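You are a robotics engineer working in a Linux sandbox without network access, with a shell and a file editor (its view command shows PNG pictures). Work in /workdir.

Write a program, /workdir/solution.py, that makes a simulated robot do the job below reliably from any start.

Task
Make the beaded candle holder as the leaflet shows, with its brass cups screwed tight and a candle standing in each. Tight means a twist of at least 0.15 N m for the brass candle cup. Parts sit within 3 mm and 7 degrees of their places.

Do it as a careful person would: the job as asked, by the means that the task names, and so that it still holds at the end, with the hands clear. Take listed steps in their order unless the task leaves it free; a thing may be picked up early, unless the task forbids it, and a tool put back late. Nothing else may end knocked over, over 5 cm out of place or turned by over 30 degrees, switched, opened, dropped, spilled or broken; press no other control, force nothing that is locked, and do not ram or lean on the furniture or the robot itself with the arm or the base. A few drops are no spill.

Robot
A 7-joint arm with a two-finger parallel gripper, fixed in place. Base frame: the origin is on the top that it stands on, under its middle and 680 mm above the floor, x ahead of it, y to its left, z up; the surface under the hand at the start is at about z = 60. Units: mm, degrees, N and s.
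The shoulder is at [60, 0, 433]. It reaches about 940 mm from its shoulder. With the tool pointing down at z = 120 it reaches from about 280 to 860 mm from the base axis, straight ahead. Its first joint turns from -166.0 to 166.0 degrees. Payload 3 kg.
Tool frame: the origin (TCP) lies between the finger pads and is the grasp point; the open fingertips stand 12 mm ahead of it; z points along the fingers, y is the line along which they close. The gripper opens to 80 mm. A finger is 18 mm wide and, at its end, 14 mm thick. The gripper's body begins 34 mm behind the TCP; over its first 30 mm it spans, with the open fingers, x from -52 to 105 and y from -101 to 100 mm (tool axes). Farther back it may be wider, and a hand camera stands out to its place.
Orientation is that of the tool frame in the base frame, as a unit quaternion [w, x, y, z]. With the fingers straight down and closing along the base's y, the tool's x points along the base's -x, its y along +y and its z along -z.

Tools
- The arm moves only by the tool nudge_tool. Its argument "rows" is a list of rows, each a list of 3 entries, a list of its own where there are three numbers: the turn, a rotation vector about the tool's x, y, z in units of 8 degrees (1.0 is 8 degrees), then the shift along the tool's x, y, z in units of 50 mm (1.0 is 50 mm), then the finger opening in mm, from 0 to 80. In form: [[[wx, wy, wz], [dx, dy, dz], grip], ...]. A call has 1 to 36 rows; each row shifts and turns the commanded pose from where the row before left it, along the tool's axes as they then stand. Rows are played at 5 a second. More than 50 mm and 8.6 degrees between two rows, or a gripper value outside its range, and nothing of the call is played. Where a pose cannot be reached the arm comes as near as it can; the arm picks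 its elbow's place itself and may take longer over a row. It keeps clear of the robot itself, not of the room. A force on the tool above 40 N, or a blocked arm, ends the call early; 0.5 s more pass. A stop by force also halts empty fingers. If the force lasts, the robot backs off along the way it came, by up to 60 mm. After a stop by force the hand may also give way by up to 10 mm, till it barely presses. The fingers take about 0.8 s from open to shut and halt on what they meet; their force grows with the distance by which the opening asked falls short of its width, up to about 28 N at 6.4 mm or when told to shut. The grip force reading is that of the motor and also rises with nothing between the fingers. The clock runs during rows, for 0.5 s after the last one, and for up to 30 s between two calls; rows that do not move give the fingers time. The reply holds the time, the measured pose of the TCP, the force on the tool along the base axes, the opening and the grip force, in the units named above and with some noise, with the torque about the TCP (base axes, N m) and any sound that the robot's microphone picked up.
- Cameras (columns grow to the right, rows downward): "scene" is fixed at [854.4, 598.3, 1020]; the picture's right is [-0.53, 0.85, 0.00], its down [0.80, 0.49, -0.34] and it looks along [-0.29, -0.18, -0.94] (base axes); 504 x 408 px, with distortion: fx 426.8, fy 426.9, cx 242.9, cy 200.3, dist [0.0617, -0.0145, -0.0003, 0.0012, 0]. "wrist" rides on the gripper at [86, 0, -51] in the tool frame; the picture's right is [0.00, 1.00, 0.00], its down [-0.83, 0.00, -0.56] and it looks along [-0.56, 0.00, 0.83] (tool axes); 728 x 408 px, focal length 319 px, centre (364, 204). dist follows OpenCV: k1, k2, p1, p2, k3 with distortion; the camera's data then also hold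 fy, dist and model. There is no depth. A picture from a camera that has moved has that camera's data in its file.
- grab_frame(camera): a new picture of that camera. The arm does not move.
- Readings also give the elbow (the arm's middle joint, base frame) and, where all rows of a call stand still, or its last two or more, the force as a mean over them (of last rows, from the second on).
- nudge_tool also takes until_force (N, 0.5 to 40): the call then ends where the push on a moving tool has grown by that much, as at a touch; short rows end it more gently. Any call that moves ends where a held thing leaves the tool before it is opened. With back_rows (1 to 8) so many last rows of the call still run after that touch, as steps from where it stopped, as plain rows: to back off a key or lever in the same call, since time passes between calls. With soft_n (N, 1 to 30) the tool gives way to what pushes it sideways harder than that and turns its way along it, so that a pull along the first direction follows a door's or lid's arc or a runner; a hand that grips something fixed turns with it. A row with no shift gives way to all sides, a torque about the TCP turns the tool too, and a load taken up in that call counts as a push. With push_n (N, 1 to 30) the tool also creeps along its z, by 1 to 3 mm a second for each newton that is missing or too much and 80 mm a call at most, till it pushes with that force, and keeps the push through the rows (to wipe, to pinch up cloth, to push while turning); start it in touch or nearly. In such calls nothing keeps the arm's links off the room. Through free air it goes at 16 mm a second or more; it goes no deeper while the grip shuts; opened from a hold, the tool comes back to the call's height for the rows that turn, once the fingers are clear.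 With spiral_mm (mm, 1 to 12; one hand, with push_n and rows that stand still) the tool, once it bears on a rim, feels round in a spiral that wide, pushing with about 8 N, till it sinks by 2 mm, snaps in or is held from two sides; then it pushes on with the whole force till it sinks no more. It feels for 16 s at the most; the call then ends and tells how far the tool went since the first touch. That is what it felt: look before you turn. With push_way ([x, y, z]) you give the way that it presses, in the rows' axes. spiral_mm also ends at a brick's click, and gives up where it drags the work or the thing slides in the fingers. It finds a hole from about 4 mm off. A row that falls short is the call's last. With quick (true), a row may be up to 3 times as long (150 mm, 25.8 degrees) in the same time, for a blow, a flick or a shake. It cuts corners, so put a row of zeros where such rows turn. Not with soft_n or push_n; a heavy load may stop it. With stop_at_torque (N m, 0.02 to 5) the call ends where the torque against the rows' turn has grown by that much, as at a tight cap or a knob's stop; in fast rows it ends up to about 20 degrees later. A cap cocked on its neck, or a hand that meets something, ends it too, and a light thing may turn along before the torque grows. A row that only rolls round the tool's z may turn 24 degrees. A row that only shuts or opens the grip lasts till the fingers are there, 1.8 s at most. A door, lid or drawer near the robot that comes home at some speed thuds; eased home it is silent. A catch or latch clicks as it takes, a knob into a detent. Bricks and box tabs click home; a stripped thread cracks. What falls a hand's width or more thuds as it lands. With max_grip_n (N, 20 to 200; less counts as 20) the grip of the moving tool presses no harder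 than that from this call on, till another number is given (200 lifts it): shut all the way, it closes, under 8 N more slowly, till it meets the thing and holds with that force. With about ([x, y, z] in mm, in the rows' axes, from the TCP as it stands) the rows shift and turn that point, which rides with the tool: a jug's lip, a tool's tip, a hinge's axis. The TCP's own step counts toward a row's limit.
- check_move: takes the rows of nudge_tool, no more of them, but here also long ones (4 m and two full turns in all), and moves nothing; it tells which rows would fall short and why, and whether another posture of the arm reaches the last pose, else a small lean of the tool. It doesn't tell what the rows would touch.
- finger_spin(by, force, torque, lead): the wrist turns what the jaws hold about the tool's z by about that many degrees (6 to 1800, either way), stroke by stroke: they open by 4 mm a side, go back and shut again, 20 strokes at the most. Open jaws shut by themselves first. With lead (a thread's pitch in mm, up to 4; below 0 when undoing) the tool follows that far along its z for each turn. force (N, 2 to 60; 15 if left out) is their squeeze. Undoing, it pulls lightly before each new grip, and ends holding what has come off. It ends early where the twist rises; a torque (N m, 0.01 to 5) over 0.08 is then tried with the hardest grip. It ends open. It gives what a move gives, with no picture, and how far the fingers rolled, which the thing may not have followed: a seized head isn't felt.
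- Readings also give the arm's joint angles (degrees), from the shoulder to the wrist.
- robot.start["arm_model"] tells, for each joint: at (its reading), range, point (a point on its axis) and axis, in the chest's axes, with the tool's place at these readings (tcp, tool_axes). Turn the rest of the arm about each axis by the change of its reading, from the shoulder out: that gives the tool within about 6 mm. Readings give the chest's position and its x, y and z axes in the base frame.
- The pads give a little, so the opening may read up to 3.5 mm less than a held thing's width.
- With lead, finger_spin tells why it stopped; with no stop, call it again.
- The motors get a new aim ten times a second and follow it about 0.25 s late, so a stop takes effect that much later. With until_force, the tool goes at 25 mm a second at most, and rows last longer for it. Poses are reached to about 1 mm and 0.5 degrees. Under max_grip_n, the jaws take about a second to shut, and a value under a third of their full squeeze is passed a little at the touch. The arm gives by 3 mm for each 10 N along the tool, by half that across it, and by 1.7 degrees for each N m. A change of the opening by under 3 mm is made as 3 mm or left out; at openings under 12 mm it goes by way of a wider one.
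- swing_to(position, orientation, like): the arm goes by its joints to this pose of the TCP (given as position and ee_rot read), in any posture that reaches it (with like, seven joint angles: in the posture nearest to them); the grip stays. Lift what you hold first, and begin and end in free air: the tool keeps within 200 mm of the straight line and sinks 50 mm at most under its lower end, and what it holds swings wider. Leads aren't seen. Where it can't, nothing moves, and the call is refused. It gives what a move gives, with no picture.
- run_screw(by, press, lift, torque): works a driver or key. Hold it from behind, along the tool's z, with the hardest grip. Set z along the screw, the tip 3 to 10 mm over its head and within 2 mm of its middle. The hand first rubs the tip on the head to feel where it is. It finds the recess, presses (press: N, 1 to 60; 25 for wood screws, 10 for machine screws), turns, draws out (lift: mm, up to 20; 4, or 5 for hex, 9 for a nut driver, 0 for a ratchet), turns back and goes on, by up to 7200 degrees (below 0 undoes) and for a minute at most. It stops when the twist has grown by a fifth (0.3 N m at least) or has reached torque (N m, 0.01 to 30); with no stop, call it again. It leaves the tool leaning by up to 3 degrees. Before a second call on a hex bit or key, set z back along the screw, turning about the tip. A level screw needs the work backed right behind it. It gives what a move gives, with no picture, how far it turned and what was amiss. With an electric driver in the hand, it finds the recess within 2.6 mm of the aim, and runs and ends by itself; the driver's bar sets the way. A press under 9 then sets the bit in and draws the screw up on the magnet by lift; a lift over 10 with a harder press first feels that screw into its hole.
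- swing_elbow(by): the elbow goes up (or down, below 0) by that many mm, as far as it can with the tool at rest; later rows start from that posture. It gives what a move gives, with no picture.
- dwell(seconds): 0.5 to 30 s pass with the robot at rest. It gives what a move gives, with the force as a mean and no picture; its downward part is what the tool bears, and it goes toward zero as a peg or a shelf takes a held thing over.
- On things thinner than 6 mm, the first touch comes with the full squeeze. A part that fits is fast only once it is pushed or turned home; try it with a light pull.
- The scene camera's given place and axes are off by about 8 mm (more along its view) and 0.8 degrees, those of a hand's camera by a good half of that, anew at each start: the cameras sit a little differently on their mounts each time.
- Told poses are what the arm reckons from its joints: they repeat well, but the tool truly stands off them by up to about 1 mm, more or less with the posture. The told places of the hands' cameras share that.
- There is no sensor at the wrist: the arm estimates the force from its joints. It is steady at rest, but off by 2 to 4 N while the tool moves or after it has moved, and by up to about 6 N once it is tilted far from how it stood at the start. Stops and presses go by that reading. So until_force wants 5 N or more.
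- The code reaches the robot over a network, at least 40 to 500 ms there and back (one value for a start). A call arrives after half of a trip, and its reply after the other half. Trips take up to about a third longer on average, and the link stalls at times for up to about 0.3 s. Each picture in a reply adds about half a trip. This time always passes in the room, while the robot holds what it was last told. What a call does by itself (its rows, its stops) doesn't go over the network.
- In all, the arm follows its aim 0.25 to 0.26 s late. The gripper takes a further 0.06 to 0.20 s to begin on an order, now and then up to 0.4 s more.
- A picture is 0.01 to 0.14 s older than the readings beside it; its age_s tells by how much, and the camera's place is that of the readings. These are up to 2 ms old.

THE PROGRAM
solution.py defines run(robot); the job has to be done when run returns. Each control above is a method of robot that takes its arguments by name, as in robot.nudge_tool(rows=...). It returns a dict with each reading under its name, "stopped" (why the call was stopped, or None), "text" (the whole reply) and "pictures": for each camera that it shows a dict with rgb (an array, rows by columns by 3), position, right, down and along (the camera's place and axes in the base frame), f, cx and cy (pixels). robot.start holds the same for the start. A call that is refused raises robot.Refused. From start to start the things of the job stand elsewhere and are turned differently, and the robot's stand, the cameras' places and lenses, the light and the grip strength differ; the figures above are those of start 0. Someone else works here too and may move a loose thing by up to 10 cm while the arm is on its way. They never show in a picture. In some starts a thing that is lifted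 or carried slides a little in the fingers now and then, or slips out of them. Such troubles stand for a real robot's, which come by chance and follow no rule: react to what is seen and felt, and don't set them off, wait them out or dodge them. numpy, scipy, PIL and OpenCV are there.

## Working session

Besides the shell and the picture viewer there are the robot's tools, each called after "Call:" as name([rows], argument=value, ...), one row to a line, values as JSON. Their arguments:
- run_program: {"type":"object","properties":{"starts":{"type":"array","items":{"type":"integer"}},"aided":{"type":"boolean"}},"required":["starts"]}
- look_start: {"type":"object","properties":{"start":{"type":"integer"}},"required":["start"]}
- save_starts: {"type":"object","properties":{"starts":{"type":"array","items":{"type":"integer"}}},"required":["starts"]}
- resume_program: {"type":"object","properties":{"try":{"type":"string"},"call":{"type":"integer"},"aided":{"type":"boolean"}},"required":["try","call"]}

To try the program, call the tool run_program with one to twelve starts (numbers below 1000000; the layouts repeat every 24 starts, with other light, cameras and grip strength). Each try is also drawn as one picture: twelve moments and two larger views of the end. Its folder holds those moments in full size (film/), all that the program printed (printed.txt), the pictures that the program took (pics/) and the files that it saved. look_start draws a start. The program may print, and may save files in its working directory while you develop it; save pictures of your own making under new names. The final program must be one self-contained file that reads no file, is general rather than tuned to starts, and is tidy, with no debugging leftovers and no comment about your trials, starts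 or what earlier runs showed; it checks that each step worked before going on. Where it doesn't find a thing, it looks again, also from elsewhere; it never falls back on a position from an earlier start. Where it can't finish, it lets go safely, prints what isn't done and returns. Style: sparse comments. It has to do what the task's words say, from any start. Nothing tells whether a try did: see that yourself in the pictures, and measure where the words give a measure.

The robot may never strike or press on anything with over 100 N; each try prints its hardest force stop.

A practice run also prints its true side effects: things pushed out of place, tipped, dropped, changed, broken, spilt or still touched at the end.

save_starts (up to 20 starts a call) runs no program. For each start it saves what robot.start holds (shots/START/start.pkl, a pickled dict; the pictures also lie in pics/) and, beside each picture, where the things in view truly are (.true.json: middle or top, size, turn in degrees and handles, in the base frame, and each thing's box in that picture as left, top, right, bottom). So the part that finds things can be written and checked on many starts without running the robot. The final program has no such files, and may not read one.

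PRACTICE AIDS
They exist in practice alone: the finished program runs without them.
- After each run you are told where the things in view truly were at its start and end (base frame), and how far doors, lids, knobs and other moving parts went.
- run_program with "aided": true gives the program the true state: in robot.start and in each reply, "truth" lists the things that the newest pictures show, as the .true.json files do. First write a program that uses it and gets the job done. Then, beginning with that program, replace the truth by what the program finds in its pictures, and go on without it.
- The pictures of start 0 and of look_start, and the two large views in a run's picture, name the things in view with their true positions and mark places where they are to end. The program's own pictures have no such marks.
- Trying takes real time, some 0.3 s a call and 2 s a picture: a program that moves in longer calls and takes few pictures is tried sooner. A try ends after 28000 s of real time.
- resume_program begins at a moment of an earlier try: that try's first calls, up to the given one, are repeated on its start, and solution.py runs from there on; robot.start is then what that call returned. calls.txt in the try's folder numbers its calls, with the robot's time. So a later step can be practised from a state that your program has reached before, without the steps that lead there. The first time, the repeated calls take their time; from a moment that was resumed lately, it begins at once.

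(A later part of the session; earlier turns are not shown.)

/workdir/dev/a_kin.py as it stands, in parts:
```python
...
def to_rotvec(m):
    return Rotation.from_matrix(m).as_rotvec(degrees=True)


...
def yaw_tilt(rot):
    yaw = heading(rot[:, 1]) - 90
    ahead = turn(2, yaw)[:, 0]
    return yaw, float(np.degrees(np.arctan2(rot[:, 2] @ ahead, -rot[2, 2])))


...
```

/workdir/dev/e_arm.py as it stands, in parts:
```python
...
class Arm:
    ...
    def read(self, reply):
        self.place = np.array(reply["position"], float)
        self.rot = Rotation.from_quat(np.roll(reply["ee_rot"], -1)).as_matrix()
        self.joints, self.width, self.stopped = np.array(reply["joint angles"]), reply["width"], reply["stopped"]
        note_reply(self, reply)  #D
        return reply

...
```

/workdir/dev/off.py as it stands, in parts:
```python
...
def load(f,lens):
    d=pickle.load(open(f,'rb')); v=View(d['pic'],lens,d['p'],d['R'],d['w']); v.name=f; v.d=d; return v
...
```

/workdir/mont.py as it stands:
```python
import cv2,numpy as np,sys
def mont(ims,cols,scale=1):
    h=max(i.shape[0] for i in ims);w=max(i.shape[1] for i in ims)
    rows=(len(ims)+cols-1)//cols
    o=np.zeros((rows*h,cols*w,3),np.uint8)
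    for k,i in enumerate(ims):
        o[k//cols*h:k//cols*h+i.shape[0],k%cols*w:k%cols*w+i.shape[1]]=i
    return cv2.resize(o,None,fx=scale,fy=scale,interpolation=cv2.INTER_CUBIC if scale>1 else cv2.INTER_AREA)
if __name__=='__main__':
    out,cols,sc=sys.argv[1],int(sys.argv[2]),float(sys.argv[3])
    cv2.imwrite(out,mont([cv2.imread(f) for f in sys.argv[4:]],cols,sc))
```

Call:
run_program(starts=[24,25], aided=true)

```text
start 24: the program ran to its end; ended at 325 s after 170 calls; force stops 0; side effects: none; picture: runs/018_start24/film.png
truly, at the start (base frame, mm): teal drum bead middle [705.0, 233.0, 80.0], turned 138.0 degrees; pink saucer bead middle [855.0, 291.0, 76.0], turned 138.0 degrees; wooden ball bead middle [753.0, 286.0, 83.0], turned 138.0 degrees; yellow faceted bead middle [710.0, 131.0, 79.0], turned 138.0 degrees; green saucer bead middle [395.0, 441.0, 76.0], turned 150.0 degrees; wooden ball bead middle [758.0, 184.0, 83.0], turned 138.0 degrees; teal drum bead middle [807.0, 237.0, 80.0], turned 138.0 degrees; pink saucer bead middle [802.0, 339.0, 76.0], turned 138.0 degrees; beeswax candle middle [442.0, 664.0, 111.0], turned 150.0 degrees; beeswax candle middle [406.0, 602.0, 111.0], turned 150.0 degrees; beeswax candle middle [369.0, 540.0, 111.0], turned 150.0 degrees; brass candle cup middle [504.0, 628.0, 85.0], turned 60.0 degrees; brass candle cup middle [468.0, 566.0, 85.0], turned 60.0 degrees; brass candle cup middle [432.0, 504.0, 85.0], turned 60.0 degrees; candle holder leaflet middle [398.0, 163.0, 193.0], turned 135.0 degrees; purple drum bead middle [656.0, 179.0, 80.0], turned 138.0 degrees
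truly, at the end (base frame, mm): teal drum bead middle [529.0, 418.0, 96.0], turned -54.0 degrees; pink saucer bead middle [528.0, 420.0, 116.0], turned -3.0 degrees; wooden ball bead middle [583.0, 365.0, 99.0], turned -49.0 degrees; yellow faceted bead middle [583.0, 364.0, 125.0], turned -61.0 degrees; green saucer bead middle [583.0, 364.0, 144.0], turned -104.0 degrees; wooden ball bead middle [584.0, 363.0, 167.0], turned 128.0 degrees; teal drum bead middle [639.0, 308.0, 96.0], turned 140.0 degrees; pink saucer bead middle [639.0, 309.0, 116.0], turned -47.0 degrees; beeswax candle middle [442.0, 664.0, 111.0], turned 150.0 degrees; beeswax candle middle [406.0, 602.0, 111.0], turned 150.0 degrees; beeswax candle middle [369.0, 540.0, 111.0], turned 150.0 degrees; brass candle cup middle [504.0, 628.0, 85.0], turned 60.0 degrees; brass candle cup middle [468.0, 566.0, 85.0], turned 60.0 degrees; brass candle cup middle [432.0, 504.0, 85.0], turned 60.0 degrees; terrazzo candle base middle [583.0, 364.0, 124.0], turned 135.0 degrees; purple drum bead middle [656.0, 179.0, 80.0], turned 138.0 degrees

start 25: the program crashed; ended at 57 s after 30 calls; force stops 0; side effects: none; picture: runs/018_start25/film.png
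truly, at the start (base frame, mm): teal drum bead middle [332.0, 198.0, 20.0], turned -7.0 degrees; pink saucer bead middle [243.0, 63.0, 16.0], turned -7.0 degrees; wooden ball bead middle [323.0, 126.0, 23.0], turned -7.0 degrees; yellow faceted bead middle [269.0, 278.0, 19.0], turned -7.0 degrees; green saucer bead middle [715.0, 326.0, 16.0], turned 19.0 degrees; wooden ball bead middle [260.0, 206.0, 23.0], turned -7.0 degrees; teal drum bead middle [252.0, 135.0, 20.0], turned -7.0 degrees; pink saucer bead middle [315.0, 55.0, 16.0], turned -7.0 degrees; beeswax candle middle [854.0, 145.0, 51.0], turned 19.0 degrees; beeswax candle middle [831.0, 213.0, 51.0], turned 19.0 degrees; beeswax candle middle [807.0, 281.0, 51.0], turned 19.0 degrees; brass candle cup middle [786.0, 122.0, 25.0], turned -71.0 degrees; brass candle cup middle [763.0, 190.0, 25.0], turned -71.0 degrees; brass candle cup middle [739.0, 258.0, 25.0], turned -71.0 degrees; purple drum bead middle [340.0, 269.0, 20.0], turned -7.0 degrees; candle holder leaflet middle [545.0, 505.0, 133.0], turned 0.0 degrees
truly, at the end (base frame, mm): teal drum bead middle [332.0, 197.0, 20.0], turned -3.0 degrees; pink saucer bead middle [243.0, 63.0, 16.0], turned -7.0 degrees; wooden ball bead middle [323.0, 126.0, 23.0], turned -7.0 degrees; yellow faceted bead middle [269.0, 278.0, 19.0], turned -7.0 degrees; green saucer bead middle [715.0, 326.0, 16.0], turned 19.0 degrees; wooden ball bead middle [260.0, 206.0, 23.0], turned -7.0 degrees; teal drum bead middle [252.0, 135.0, 20.0], turned -7.0 degrees; pink saucer bead middle [315.0, 55.0, 16.0], turned -7.0 degrees; beeswax candle middle [854.0, 145.0, 51.0], turned 19.0 degrees; beeswax candle middle [831.0, 213.0, 51.0], turned 19.0 degrees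; beeswax candle middle [807.0, 281.0, 51.0], turned 19.0 degrees; brass candle cup middle [786.0, 122.0, 25.0], turned -71.0 degrees; brass candle cup middle [763.0, 190.0, 25.0], turned -71.0 degrees; brass candle cup middle [739.0, 258.0, 25.0], turned -71.0 degrees; purple drum bead middle [340.0, 269.0, 20.0], turned -7.0 degrees; bead board middle [292.0, 166.0, 7.0], turned -7.0 degrees
Traceback (most recent call last):
  File "solution.py", line 980, in run
    job.add(kind, rod)
    ~~~~~~~^^^^^^^^^^^
  File "solution.py", line 955, in add
    self.put(rod)
    ~~~~~~~~^^^^^
  File "solution.py", line 915, in put
    part = self.aim_at(rod)
  File "solution.py", line 893, in aim_at
    self.travel(place, rot)
    ~~~~~~~~~~~^^^^^^^^^^^^
  File "solution.py", line 834, in travel
    self.check(arm.slide(start, step=25))
    ~~~~~~~~~~^^^^^^^^^^^^^^^^^^^^^^^^^^^
  File "solution.py", line 841, in check
    raise Lost(f"the {self.held.kind.name} slipped out")
<run_path>.Lost: the teal bead slipped out
```

```bash
cd /workdir; cat runs/018_start24/log.txt; grep -v travel runs/018_start25/log.txt
```

```text
  14 p4   coarse 60 [np.float64(0.81), np.float64(0.57), np.float64(0.91), np.float64(0.82)]
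  14 p4     travel [560.3 347.6 267.8] yaw -145 tilt -30 height 212
  28 p5     travel [650.6 410.4 253.3] yaw -145 tilt 0 height 198
  31 p6     travel [621.2 336.9 264.5] yaw -215 tilt -10 height 197
  35 p7     travel [590.1 281.9 253.3] yaw -265 tilt 0 height 198
  38 p8     travel [488.7 297.9 236.1] yaw 35 tilt 10 height 181
  41 p9     travel [591.  368.9 269.4] yaw 35 tilt -25 height 181
  45 p10    travel [516.3 410.9 253.3] yaw -35 tilt 0 height 198
  48 p11  survey 11 table 58.7 [ 1.2  0.3 -3.5 -0.1  0.3  0.1] shows 0.6666666666666666
  48 p11  teal bead 0
  48 p11   choose cost 0.0
  48 p11    travel [806.2 236.4 136.7] yaw -80 tilt 0 height 78
  59 p12   pre [0.2 0.  0.1] shows 1.00 true [0.6 0.5 1.2] tilt 0
  64 p12   grip 28.8 [0.2 0.1 0.1]
  64 p12    travel [638.3 308.1 160.7] yaw -75 tilt -0 height 83
  69 p13   aim cost 0.0 base [ 0.  -0.1 -0.1] part [-0.1  0.  -0.2] [ 0.1 -0.1  0. ] shows [1. 1.] w 28.8
  78 p13   put (0, 0) sunk 41.6 of 42.0 [ 0.3 -0.5]  F [0.2, -0.5, -0.4]
  81 p14   done [-0.1 -0.1 -0. ] shows 1.00 true [0.6 0.2 1.3] tilt 0
  81 p14  teal bead 2
  81 p14   choose cost 0.0
  81 p14    travel [704.5 231.7 136.7] yaw -80 tilt 0 height 93
  88 p15   pre [0.4 0.1 0.1] shows 1.00 true [0.1 1.2 1.2] tilt 0
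  94 p15   grip 28.8 [0.1 0.1 0.2]
  94 p15    travel [528.3 418.3 160.7] yaw 90 tilt -0 height 158
 102 p16   aim cost 0.0 base [-0.3  0.2 -0.1] part [1.5 0.5 0.6] [-0.  -0.3 -0. ] shows [0.9 0.9] w 28.8
 110 p16   put (0, 0) sunk 44.8 of 44.0 [-0.3 -0.7]  F [-0.7, 0.6, -0.8]
 113 p17   done [ 0.2 -0.3 -1. ] shows 0.97 true [ 0.8 -0.1  2.3] tilt 0
 113 p17  wooden bead 1
 113 p17   choose cost 0.1
 113 p17    travel [753.  284.9 139.7] yaw -140 tilt -20 height 171
 124 p18   pre [0.  0.  0.1] shows 1.00 true [-0.   1.   1.2] tilt 0
 130 p18   grip 32.2 [ 0.1 -0.3  0.1]
 130 p18    travel [583.3 363.3 233.5] yaw 30 tilt -20 height 116
 138 p19   aim cost 0.0 base [-0.2 -0.2 -0.1] part [ 1.1 -0.5  0.9] [ 0.  -0.4 -0. ] shows [1. 1.] w 32.2
 147 p19   put (0, 0) sunk 48.1 of 48.0 [0.9 0.5]  F [-1.9, -1.9, 0.7]
 150 p20   done [-0.3  0.4 -0.6] shows 0.94 true [0.2 1.4 1.8] tilt 0
 150 p20  pink bead 0
 150 p20   choose cost 1.1
 150 p20    travel [801.7 338.1 137.1] yaw -160 tilt -10 height 153
 162 p21   pre [-0.3  0.   0.2] shows 0.94 true [0.6 0.9 1.1] tilt 0
 169 p21   grip 39.1 [-0.3 -0.2  0.5]
 169 p21    travel [638.6 308.1 169.9] yaw 15 tilt -10 height 84
 176 p22   aim cost 0.0 base [-0.   0.3  0.2] part [ 1.1 -0.6  0.6] [ 0.1 -1.   0. ] shows [1. 1.] w 39.1
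 182 p22   put (0, 0) sunk 20.9 of 20.0 [ 0.5 -0.1]  F [0.8, -0.5, 0.1]
 185 p23   done [ 0.1 -0.4 -0. ] shows 1.00 true [0.6 0.3 1.4] tilt 0
 185 p23  pink bead 2
 185 p23   choose cost 3.1
 185 p23    travel [854.8 289.6 138.6] yaw -160 tilt -30 height 110
 194 p24   pre [-0.1 -0.2  0.2] shows 1.00 true [0.3 1.6 1.1] tilt 0
 201 p24   grip 39.1 [-0.1  0.1  0.6]
 201 p24    travel [528.3 418.5 189.4] yaw 60 tilt -30 height 146
 209 p25   aim cost 0.1 base [-0.1 -0.1 -0.3] part [ 1.4 -0.2  0.6] [-0.  -1.2 -0. ] shows [1. 1.] w 39.1
 217 p25   put (0, 0) sunk 19.9 of 20.0 [-0.6  0.5]  F [-1.3, 0.5, 0.8]
 220 p26   done [-0.3 -0.  -0.2] shows 1.00 true [0.6 0.5 1.6] tilt 0
 220 p26  yellow bead 1
 220 p26   choose cost 0.0
 220 p26    travel [709.5 129.7 135.7] yaw -70 tilt 0 height 167
 228 p27   pre [ 0.  -0.2 -0. ] shows 0.66 true [0.5 1.5 1.3] tilt 0
 234 p27   grip 30.7 [-0.  -0.1  0. ]
 234 p27    travel [582.8 363.5 217.9] yaw 90 tilt -0 height 127
 240 p28   aim cost 0.0 base [ 0.5 -0.3  0.3] part [1.4 0.1 0.3] [-0.  -1.1 -0.2] shows [1. 1.] w 30.4
 249 p28   put (0, 0) sunk 41.8 of 42.0 [-0.2  0.9]  F [-1.0, 0.3, -1.4]
 252 p29   done [-0.6  0.  -0.7] shows 0.96 true [0.5 1.  2. ] tilt 0
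 252 p29  green bead 1
 252 p29   choose cost 0.0
 252 p29    travel [394.8 440.6 135.7] yaw -240 tilt 0 height 152
 260 p30   pre [ 0.1 -0.4  0.2] shows 0.99 true [0.1 0.8 1.1] tilt 0
 266 p30   grip 38.8 [-0.2  0.2 -0.3]
 266 p30    travel [583.  363.3 220.5] yaw -255 tilt -0 height 142
 270 p31   aim cost 0.0 base [-0.   0.2 -0.2] part [-0.3  1.3  0. ] [-0.1  0.1 -0. ] shows [0.9 1. ] w 38.8
 275 p31   put (0, 0) sunk 1.5 of 42.0 [0.2 0.3] stopped in r F [-0.4, -0.3, 0.8]
 275 p31    travel [582.2 364.2 220.3] yaw -135 tilt -0 height 170
 281 p32   aim cost 0.0 base [ 0.2 -0.   0.2] part [-0.4 -0.5 -0.3] [0.1 0.6 0. ] shows [1. 1.] w 38.4
 290 p32   put (0, 0) sunk 41.8 of 42.0 [ 0.1 -0.1]  F [0.3, -0.2, 0.8]
 293 p33   done [-0.1 -0.  -0.2] shows 0.92 true [-0.2  1.   1.5] tilt 0
 293 p33  wooden bead 1
 293 p33   choose cost 0.1
 293 p33    travel [757.7 183.4 139.7] yaw 40 tilt -20 height 156
 304 p34   pre [-0.1  0.3  0.1] shows 1.00 true [0.3 0.3 1.2] tilt 0
 310 p34   grip 32.2 [ 0.1 -0.1  0. ]
 310 p34    travel [583.4 363.  233.1] yaw 30 tilt -20 height 56
 314 p35   aim cost 0.0 base [-0.2  0.4  0.1] part [-0.  -0.1  0. ] [-0.  -0.3 -0. ] shows [1. 1.] w 32.2
 320 p35   put (0, 0) sunk 34.0 of 34.0 [-0.1 -0.3]  F [0.8, 1.2, 0.0]
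 323 p36   done [-0.  -0.5 -1. ] shows 0.78 true [0.9 0.2 2.3] tilt 0
  12 p4   coarse 0 [np.float64(0.83), np.float64(0.7), np.float64(0.98), np.float64(0.8)]
  38 p11  survey 11 table -0.7 [-0.4  1.1 -3.3 -0.1  0.1 -0.2] shows 0.6530612244897959
  38 p11  teal bead 0
  38 p11   choose cost 0.0
  50 p12   pre [ 0.2 -0.1  0.2] shows 0.99 true [-0.2 -0.1  0.5] tilt 0
  55 p12   grip 28.6 [-0.1 -0.1 -0.1]
  56 p12     STOP stopped in row 3: the held thing left the tool; the commanded pose is now the measured one [331.7 197.7  97.5] 0.0
```

```bash
cd /workdir; ls runs/009_start15/*.png | head -30 | xargs -n1 basename | tr '\n' ' '; python3 mont.py v/m.png 3 0.9 runs/018_start24/v0{18,19,20,30,31,32}.png $(ls runs/009_start15/*.png | grep -v film | head -6)
```

```text
c1_held.png c1_hover.png c1_pre.png c1_seat.png c1_spin0.png c1_spin1.png c1_spin2.png film.png g_done.png g_held.png g_hover.png g_in.png g_pre.png g_sp.png p1_done.png p1_held.png p1_hover.png p1_in.png p1_pre.png p1_sp.png p2_done.png p2_held.png p2_hover.png p2_in.png p2_pre.png p2_sp.png t1_done.png t1_held.png t1_hover.png t1_in.png 
```

View /workdir/v/m.png

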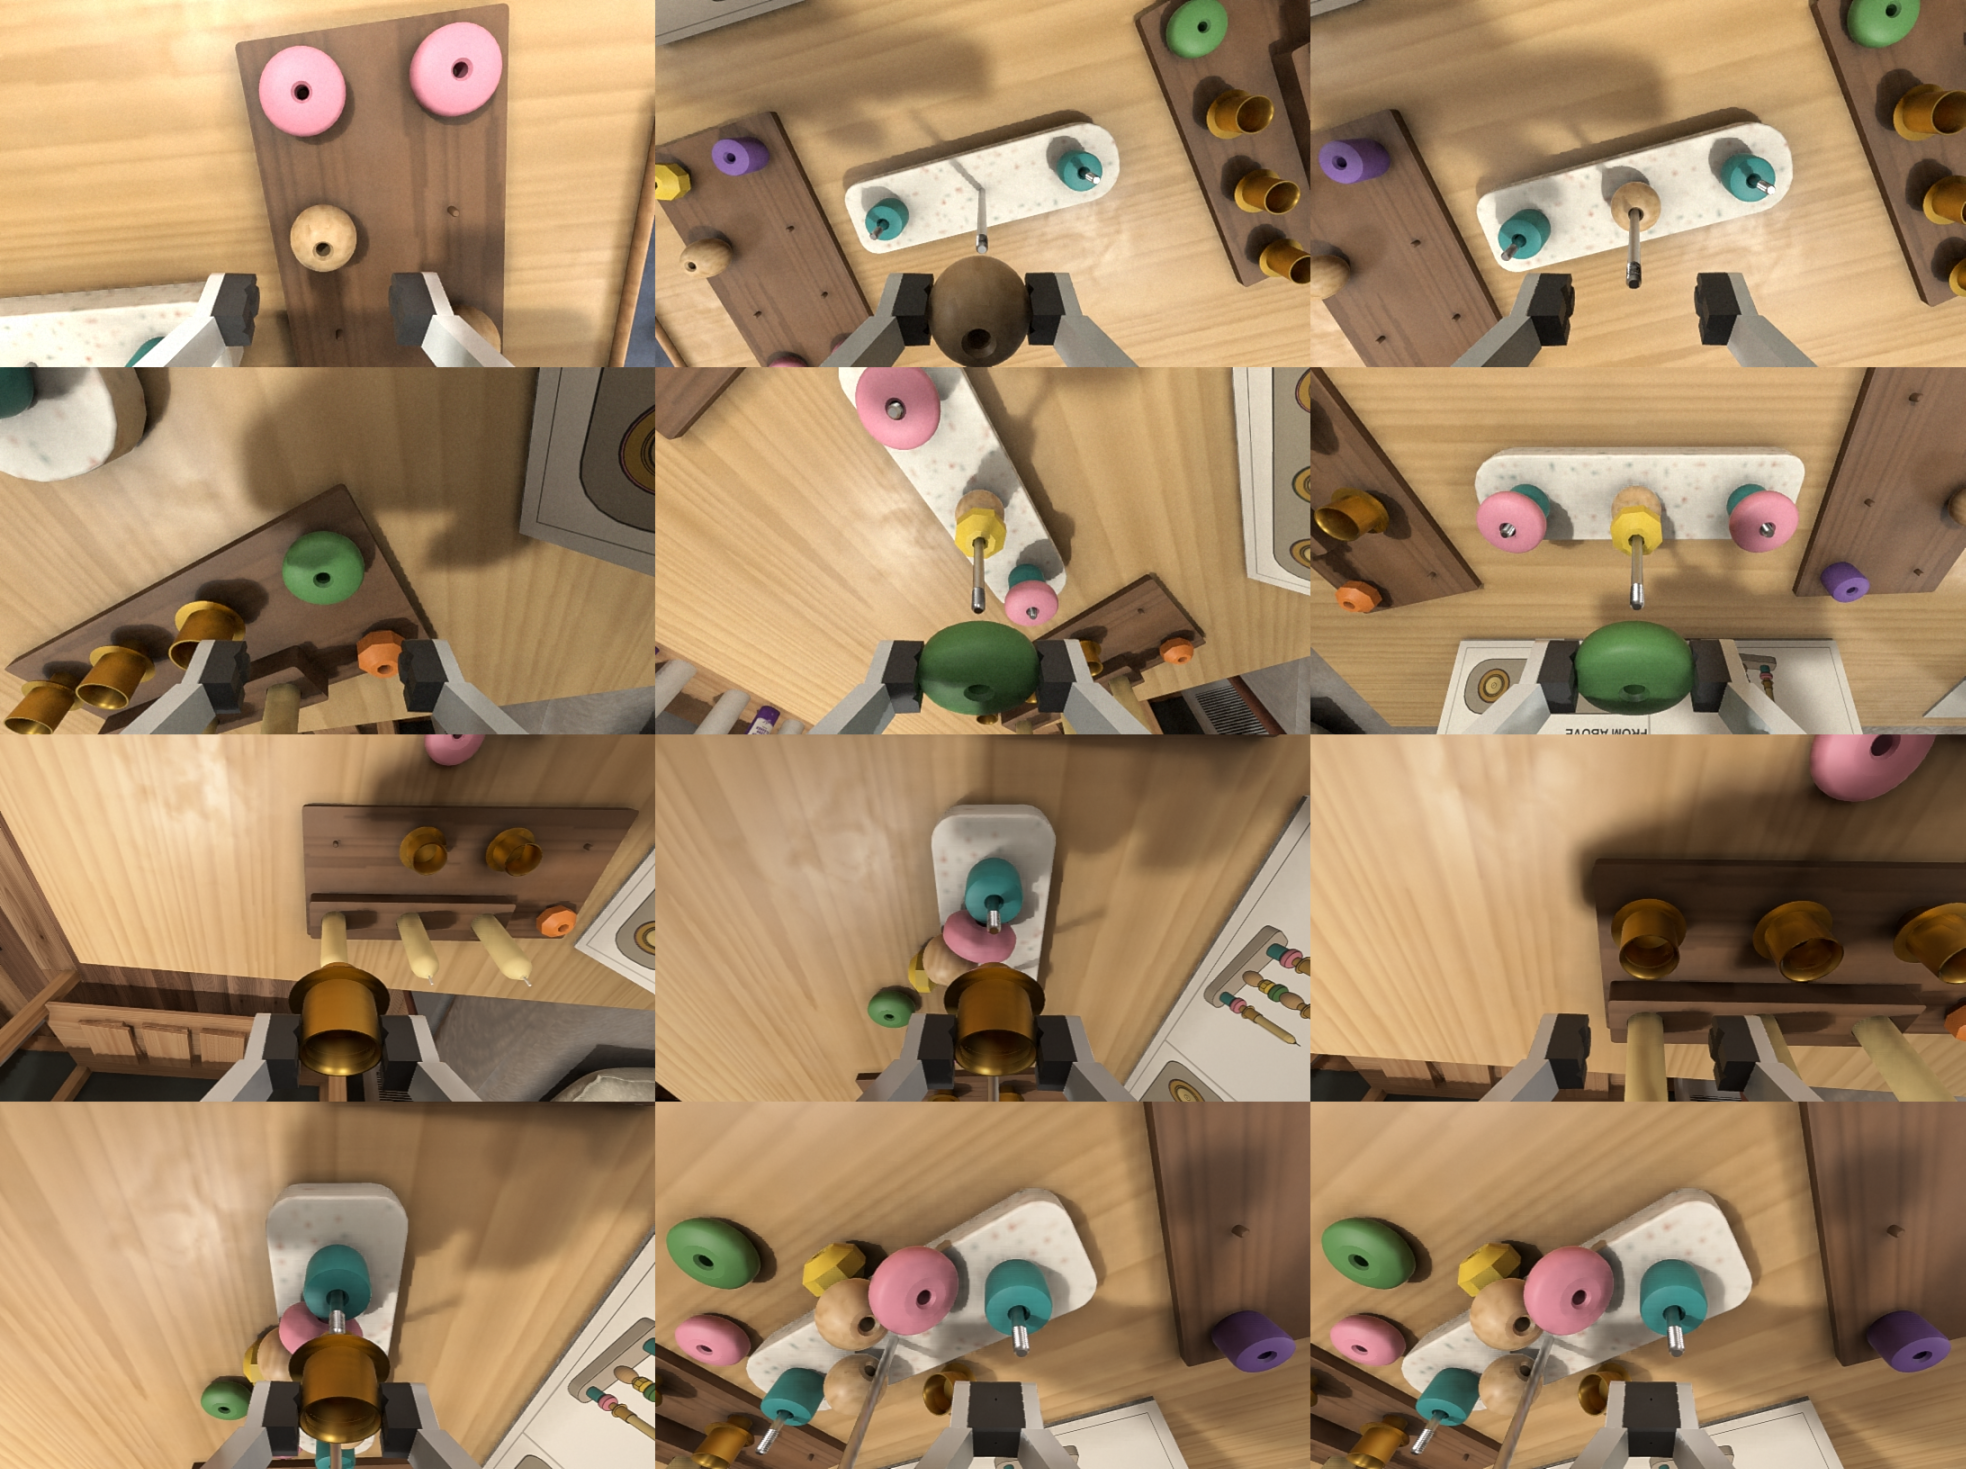

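```bash
cd /workdir; python3 - <<'E'
import pickle,numpy as np,glob
np.set_printoptions(precision=2,suppress=True)
for n in (12,13,14,15,16,19,22,25,28,31,32,35):
    d=pickle.load(open(f'runs/018_start24/v{n:03d}.pkl','rb')); p=d['pic']
    print(n,(np.array(p['position'])-d['p'])@d['R'],np.array(p['along'])@d['R'],p.get('age_s'))
for s in (0,1,5):
    d=pickle.load(open(f'shots/{s}/start.pkl','rb')); p=d['pictures']['wrist']
    from scipy.spatial.transform import Rotation
    R=Rotation.from_quat(np.roll(d['ee_rot'],-1)).as_matrix(); print(s,(np.array(p['position'])-d['position'])@R,np.array(p['along'])@R,p['f'])
E
```

```text
12 [ 85.39  -0.29 -49.37] [-0.56 -0.    0.83] 0.018
13 [ 85.06  -0.04 -49.08] [-0.56 -0.    0.83] 0.049
14 [ 85.75  -0.09 -49.05] [-0.56  0.    0.83] 0.033
15 [ 85.25  -0.18 -48.94] [-0.56  0.    0.83] 0.038
16 [ 87.07   0.16 -48.98] [-0.56  0.    0.83] 0.018
19 [ 86.32  -0.91 -48.68] [-0.56  0.    0.83] 0.037
22 [ 86.49  -0.91 -48.76] [-0.56  0.    0.83] 0.021
25 [ 86.32  -0.27 -48.7 ] [-0.56  0.    0.83] 0.04
28 [ 87.24  -0.08 -49.15] [-0.56 -0.    0.83] 0.021
31 [ 86.67   1.19 -48.86] [-0.56  0.    0.83] 0.019
32 [ 85.48   0.5  -48.73] [-0.56 -0.    0.83] 0.026
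35 [ 86.38  -0.52 -48.97] [-0.56  0.    0.83] 0.037
0 [ 85.9    1.14 -49.17] [-0.56  0.    0.83] 319.0
1 [ 85.6   0.7 -49.1] [-0.56 -0.    0.83] 319.0
5 [ 87.   -0.1 -49.4] [-0.56  0.    0.83] 319.0
```

```bash
cd /workdir; cat start0/pics/000_wrist.json | head -c 700; python3 - <<'E'
import pickle,numpy as np,glob
exec(open('dev/a_kin.py').read())
np.set_printoptions(precision=2,suppress=True,linewidth=200)
def go(files,show=False):
    D=[pickle.load(open(f,'rb')) for f in files]
    A=np.vstack([np.hstack([d['R'],np.eye(3)]) for d in D]); b=np.concatenate([np.array(d['pic']['position'])-d['p'] for d in D])
    x=np.linalg.lstsq(A,b,rcond=None)[0]; r=(b-A@x).reshape(-1,3); print(x,'res',r.std(0))
    if show:
        for d,e in zip(D,r):
            ax=np.column_stack([d['pic'][k] for k in('right','down','along')]); 
            print(d['p'].round(),np.round(yaw_tilt(d['R'])),np.array(d['pic']['position'])-d['p']-d['R']@x[:3], to_rotvec(d['R'].T@ax@np.array([[0,1,0],[-.8290,0,-.5592],[-.5592,0,.8290]])))
print()
go(sorted(glob.glob('runs/018_start24/v0*.pkl')),True)
go(sorted(glob.glob('runs/018_start25/v0*.pkl')))
for s in (0,1,2,3,7): go(sorted(glob.glob(f'runs/016_start{s}/[tcb]*[0-9].pkl')))
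E
```

```text
{"position": [252.4, 275.9, 357.1], "right": [-0.0054, 1.0, -0.0002], "down": [0.8271, 0.0046, 0.5621], "along": [0.562, 0.0028, -0.8271], "f": 319.0, "cx": 364.0, "cy": 204.0, "age_s": 0.099}
[ 86.17   0.05 -50.56  -0.12  -0.92  -1.45] res [0.27 0.21 0.25]
[530. 267. 433.] [-150.  -34.] [-0.23 -0.94 -1.43] [-0.04 -0.18  0.08]
[338. 327. 433.] [-130.  -34.] [ 0.6  -0.81 -1.58] [ 0.13 -0.37  0.07]
[462. 473. 433.] [-130.  -34.] [-0.46 -1.33 -1.05] [-0.05 -0.08 -0.03]
[248. 506. 433.] [-111.  -34.] [ 0.12 -0.8  -1.4 ] [ 0.05 -0.18 -0.03]
[560. 348. 268.] [-145.  -30.] [-0.2  -0.99 -1.7 ] [-0.11 -0.18  0.08]
[651. 411. 253.] [-145.    0.] [-0.47 -1.2  -0.76] [ 0.01 -0.11  0.02]
[621. 337. 264.] [-215.  -10.] [-0.07 -0.89 -1.52] [ 0.04 -0.24  0.01]
[590. 281. 253.] [-265.    0.] [ 0.22 -0.55 -1.33] [ 0.01 -0.12 -0.13]
[488. 299. 236.] [35. 10.] [ 0.11 -1.37 -1.29] [-0.03 -0.17 -0.04]
[590. 369. 269.] [ 35. -25.] [-0.27 -0.89 -1.65] [-0.03 -0.27  0.03]
[516. 411. 254.] [-35.  -0.] [-0.22 -0.88 -1.56] [ 0.1  -0.13 -0.14]
[806. 236. 136.] [-80.  -0.] [-0.21 -0.83 -1.19] [ 0.06 -0.26  0.03]
[638. 308. 161.] [-75.   0.] [ 0.19 -1.11 -1.48] [-0.   -0.17  0.1 ]
[638. 307. 147.] [-75.  -0.] [-0.04 -0.43 -1.51] [-0.05 -0.27  0.  ]
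[705. 232. 137.] [-80.  -0.] [-0.07 -0.95 -1.62] [-0.04 -0.18  0.05]
[528. 418. 161.] [90. -0.] [-0.1  -0.9  -1.58] [-0.09 -0.14 -0.02]
[528. 419. 145.] [90. -0.] [ 0.08 -0.82 -1.54] [ 0.02 -0.24 -0.02]
[753. 285. 139.] [-140.  -20.] [-0.23 -0.86 -1.59] [-0.04 -0.24  0.05]
[584. 363. 233.] [ 30. -20.] [-0.2  -1.23 -1.71] [ 0.01 -0.25 -0.09]
[585. 366. 201.] [ 30. -20.] [-0.17 -1.03 -1.22] [ 0.01 -0.16  0.06]
[802. 338. 137.] [-160.  -10.] [-0.41 -0.76 -1.27] [ 0.08 -0.16 -0.09]
[639. 308. 170.] [ 15. -10.] [-0.34 -1.1  -1.71] [-0.01 -0.14 -0.04]
[640. 309. 169.] [ 15. -11.] [-0.05 -0.65 -1.76] [-0.01 -0.25  0.09]
[854. 290. 139.] [-160.  -30.] [-0.16 -0.93 -1.24] [-0.01 -0.16  0.08]
[528. 418. 189.] [ 60. -30.] [-0.26 -1.07 -1.54] [-0.06 -0.29  0.06]
[528. 420. 170.] [ 60. -31.] [ 0.33 -0.49 -0.93] [-0.03 -0.18  0.03]
[710. 129. 136.] [-70.  -0.] [-0.29 -0.82 -1.34] [-0.06 -0.15  0.02]
[583. 363. 218.] [-270.   -0.] [ 0.14 -1.07 -1.4 ] [-0.03 -0.28  0.13]
[583. 366. 204.] [90. -1.] [ 0.04 -0.95 -1.75] [-0.01 -0.27 -0.03]
[395. 441. 136.] [-240.   -0.] [-0.25 -1.1  -1.51] [ 0.02 -0.18  0.02]
[584. 363. 221.] [-255.   -0.] [-0.97 -0.78 -1.7 ] [-0.04 -0.3  -0.04]
[582. 364. 221.] [-135.    0.] [-0.18 -0.81 -1.83] [ 0.08 -0.25 -0.03]
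[583. 363. 203.] [-135.    0.] [ 0.26 -0.9  -1.05] [-0.03 -0.19 -0.01]
[758. 184. 140.] [ 40. -20.] [-0.06 -0.77 -1.64] [-0.04 -0.17  0.02]
[584. 363. 233.] [ 30. -20.] [-0.34 -0.86 -1.42] [-0.06 -0.23 -0.02]
[583. 364. 216.] [ 30. -20.] [-0.04 -1.12 -1.22] [-0.04 -0.18  0.02]
[ 86.18  -0.03 -50.36   0.5    0.61  -0.98] res [0.18 0.13 0.17]
[ 86.11   0.01 -50.44   0.46   0.89  -1.39] res [0.2  0.21 0.17]
[ 86.23  -0.1  -50.58   0.76   0.47  -1.25] res [0.21 0.16 0.18]
[ 86.22  -0.07 -50.55  -0.81  -0.13  -1.42] res [0.22 0.17 0.18]
[ 86.29   0.03 -50.57  -0.16  -0.85  -1.51] res [0.23 0.1  0.25]
[ 86.16  -0.   -50.78  -0.35   0.53  -1.45] res [0.22 0.23 0.24]
```

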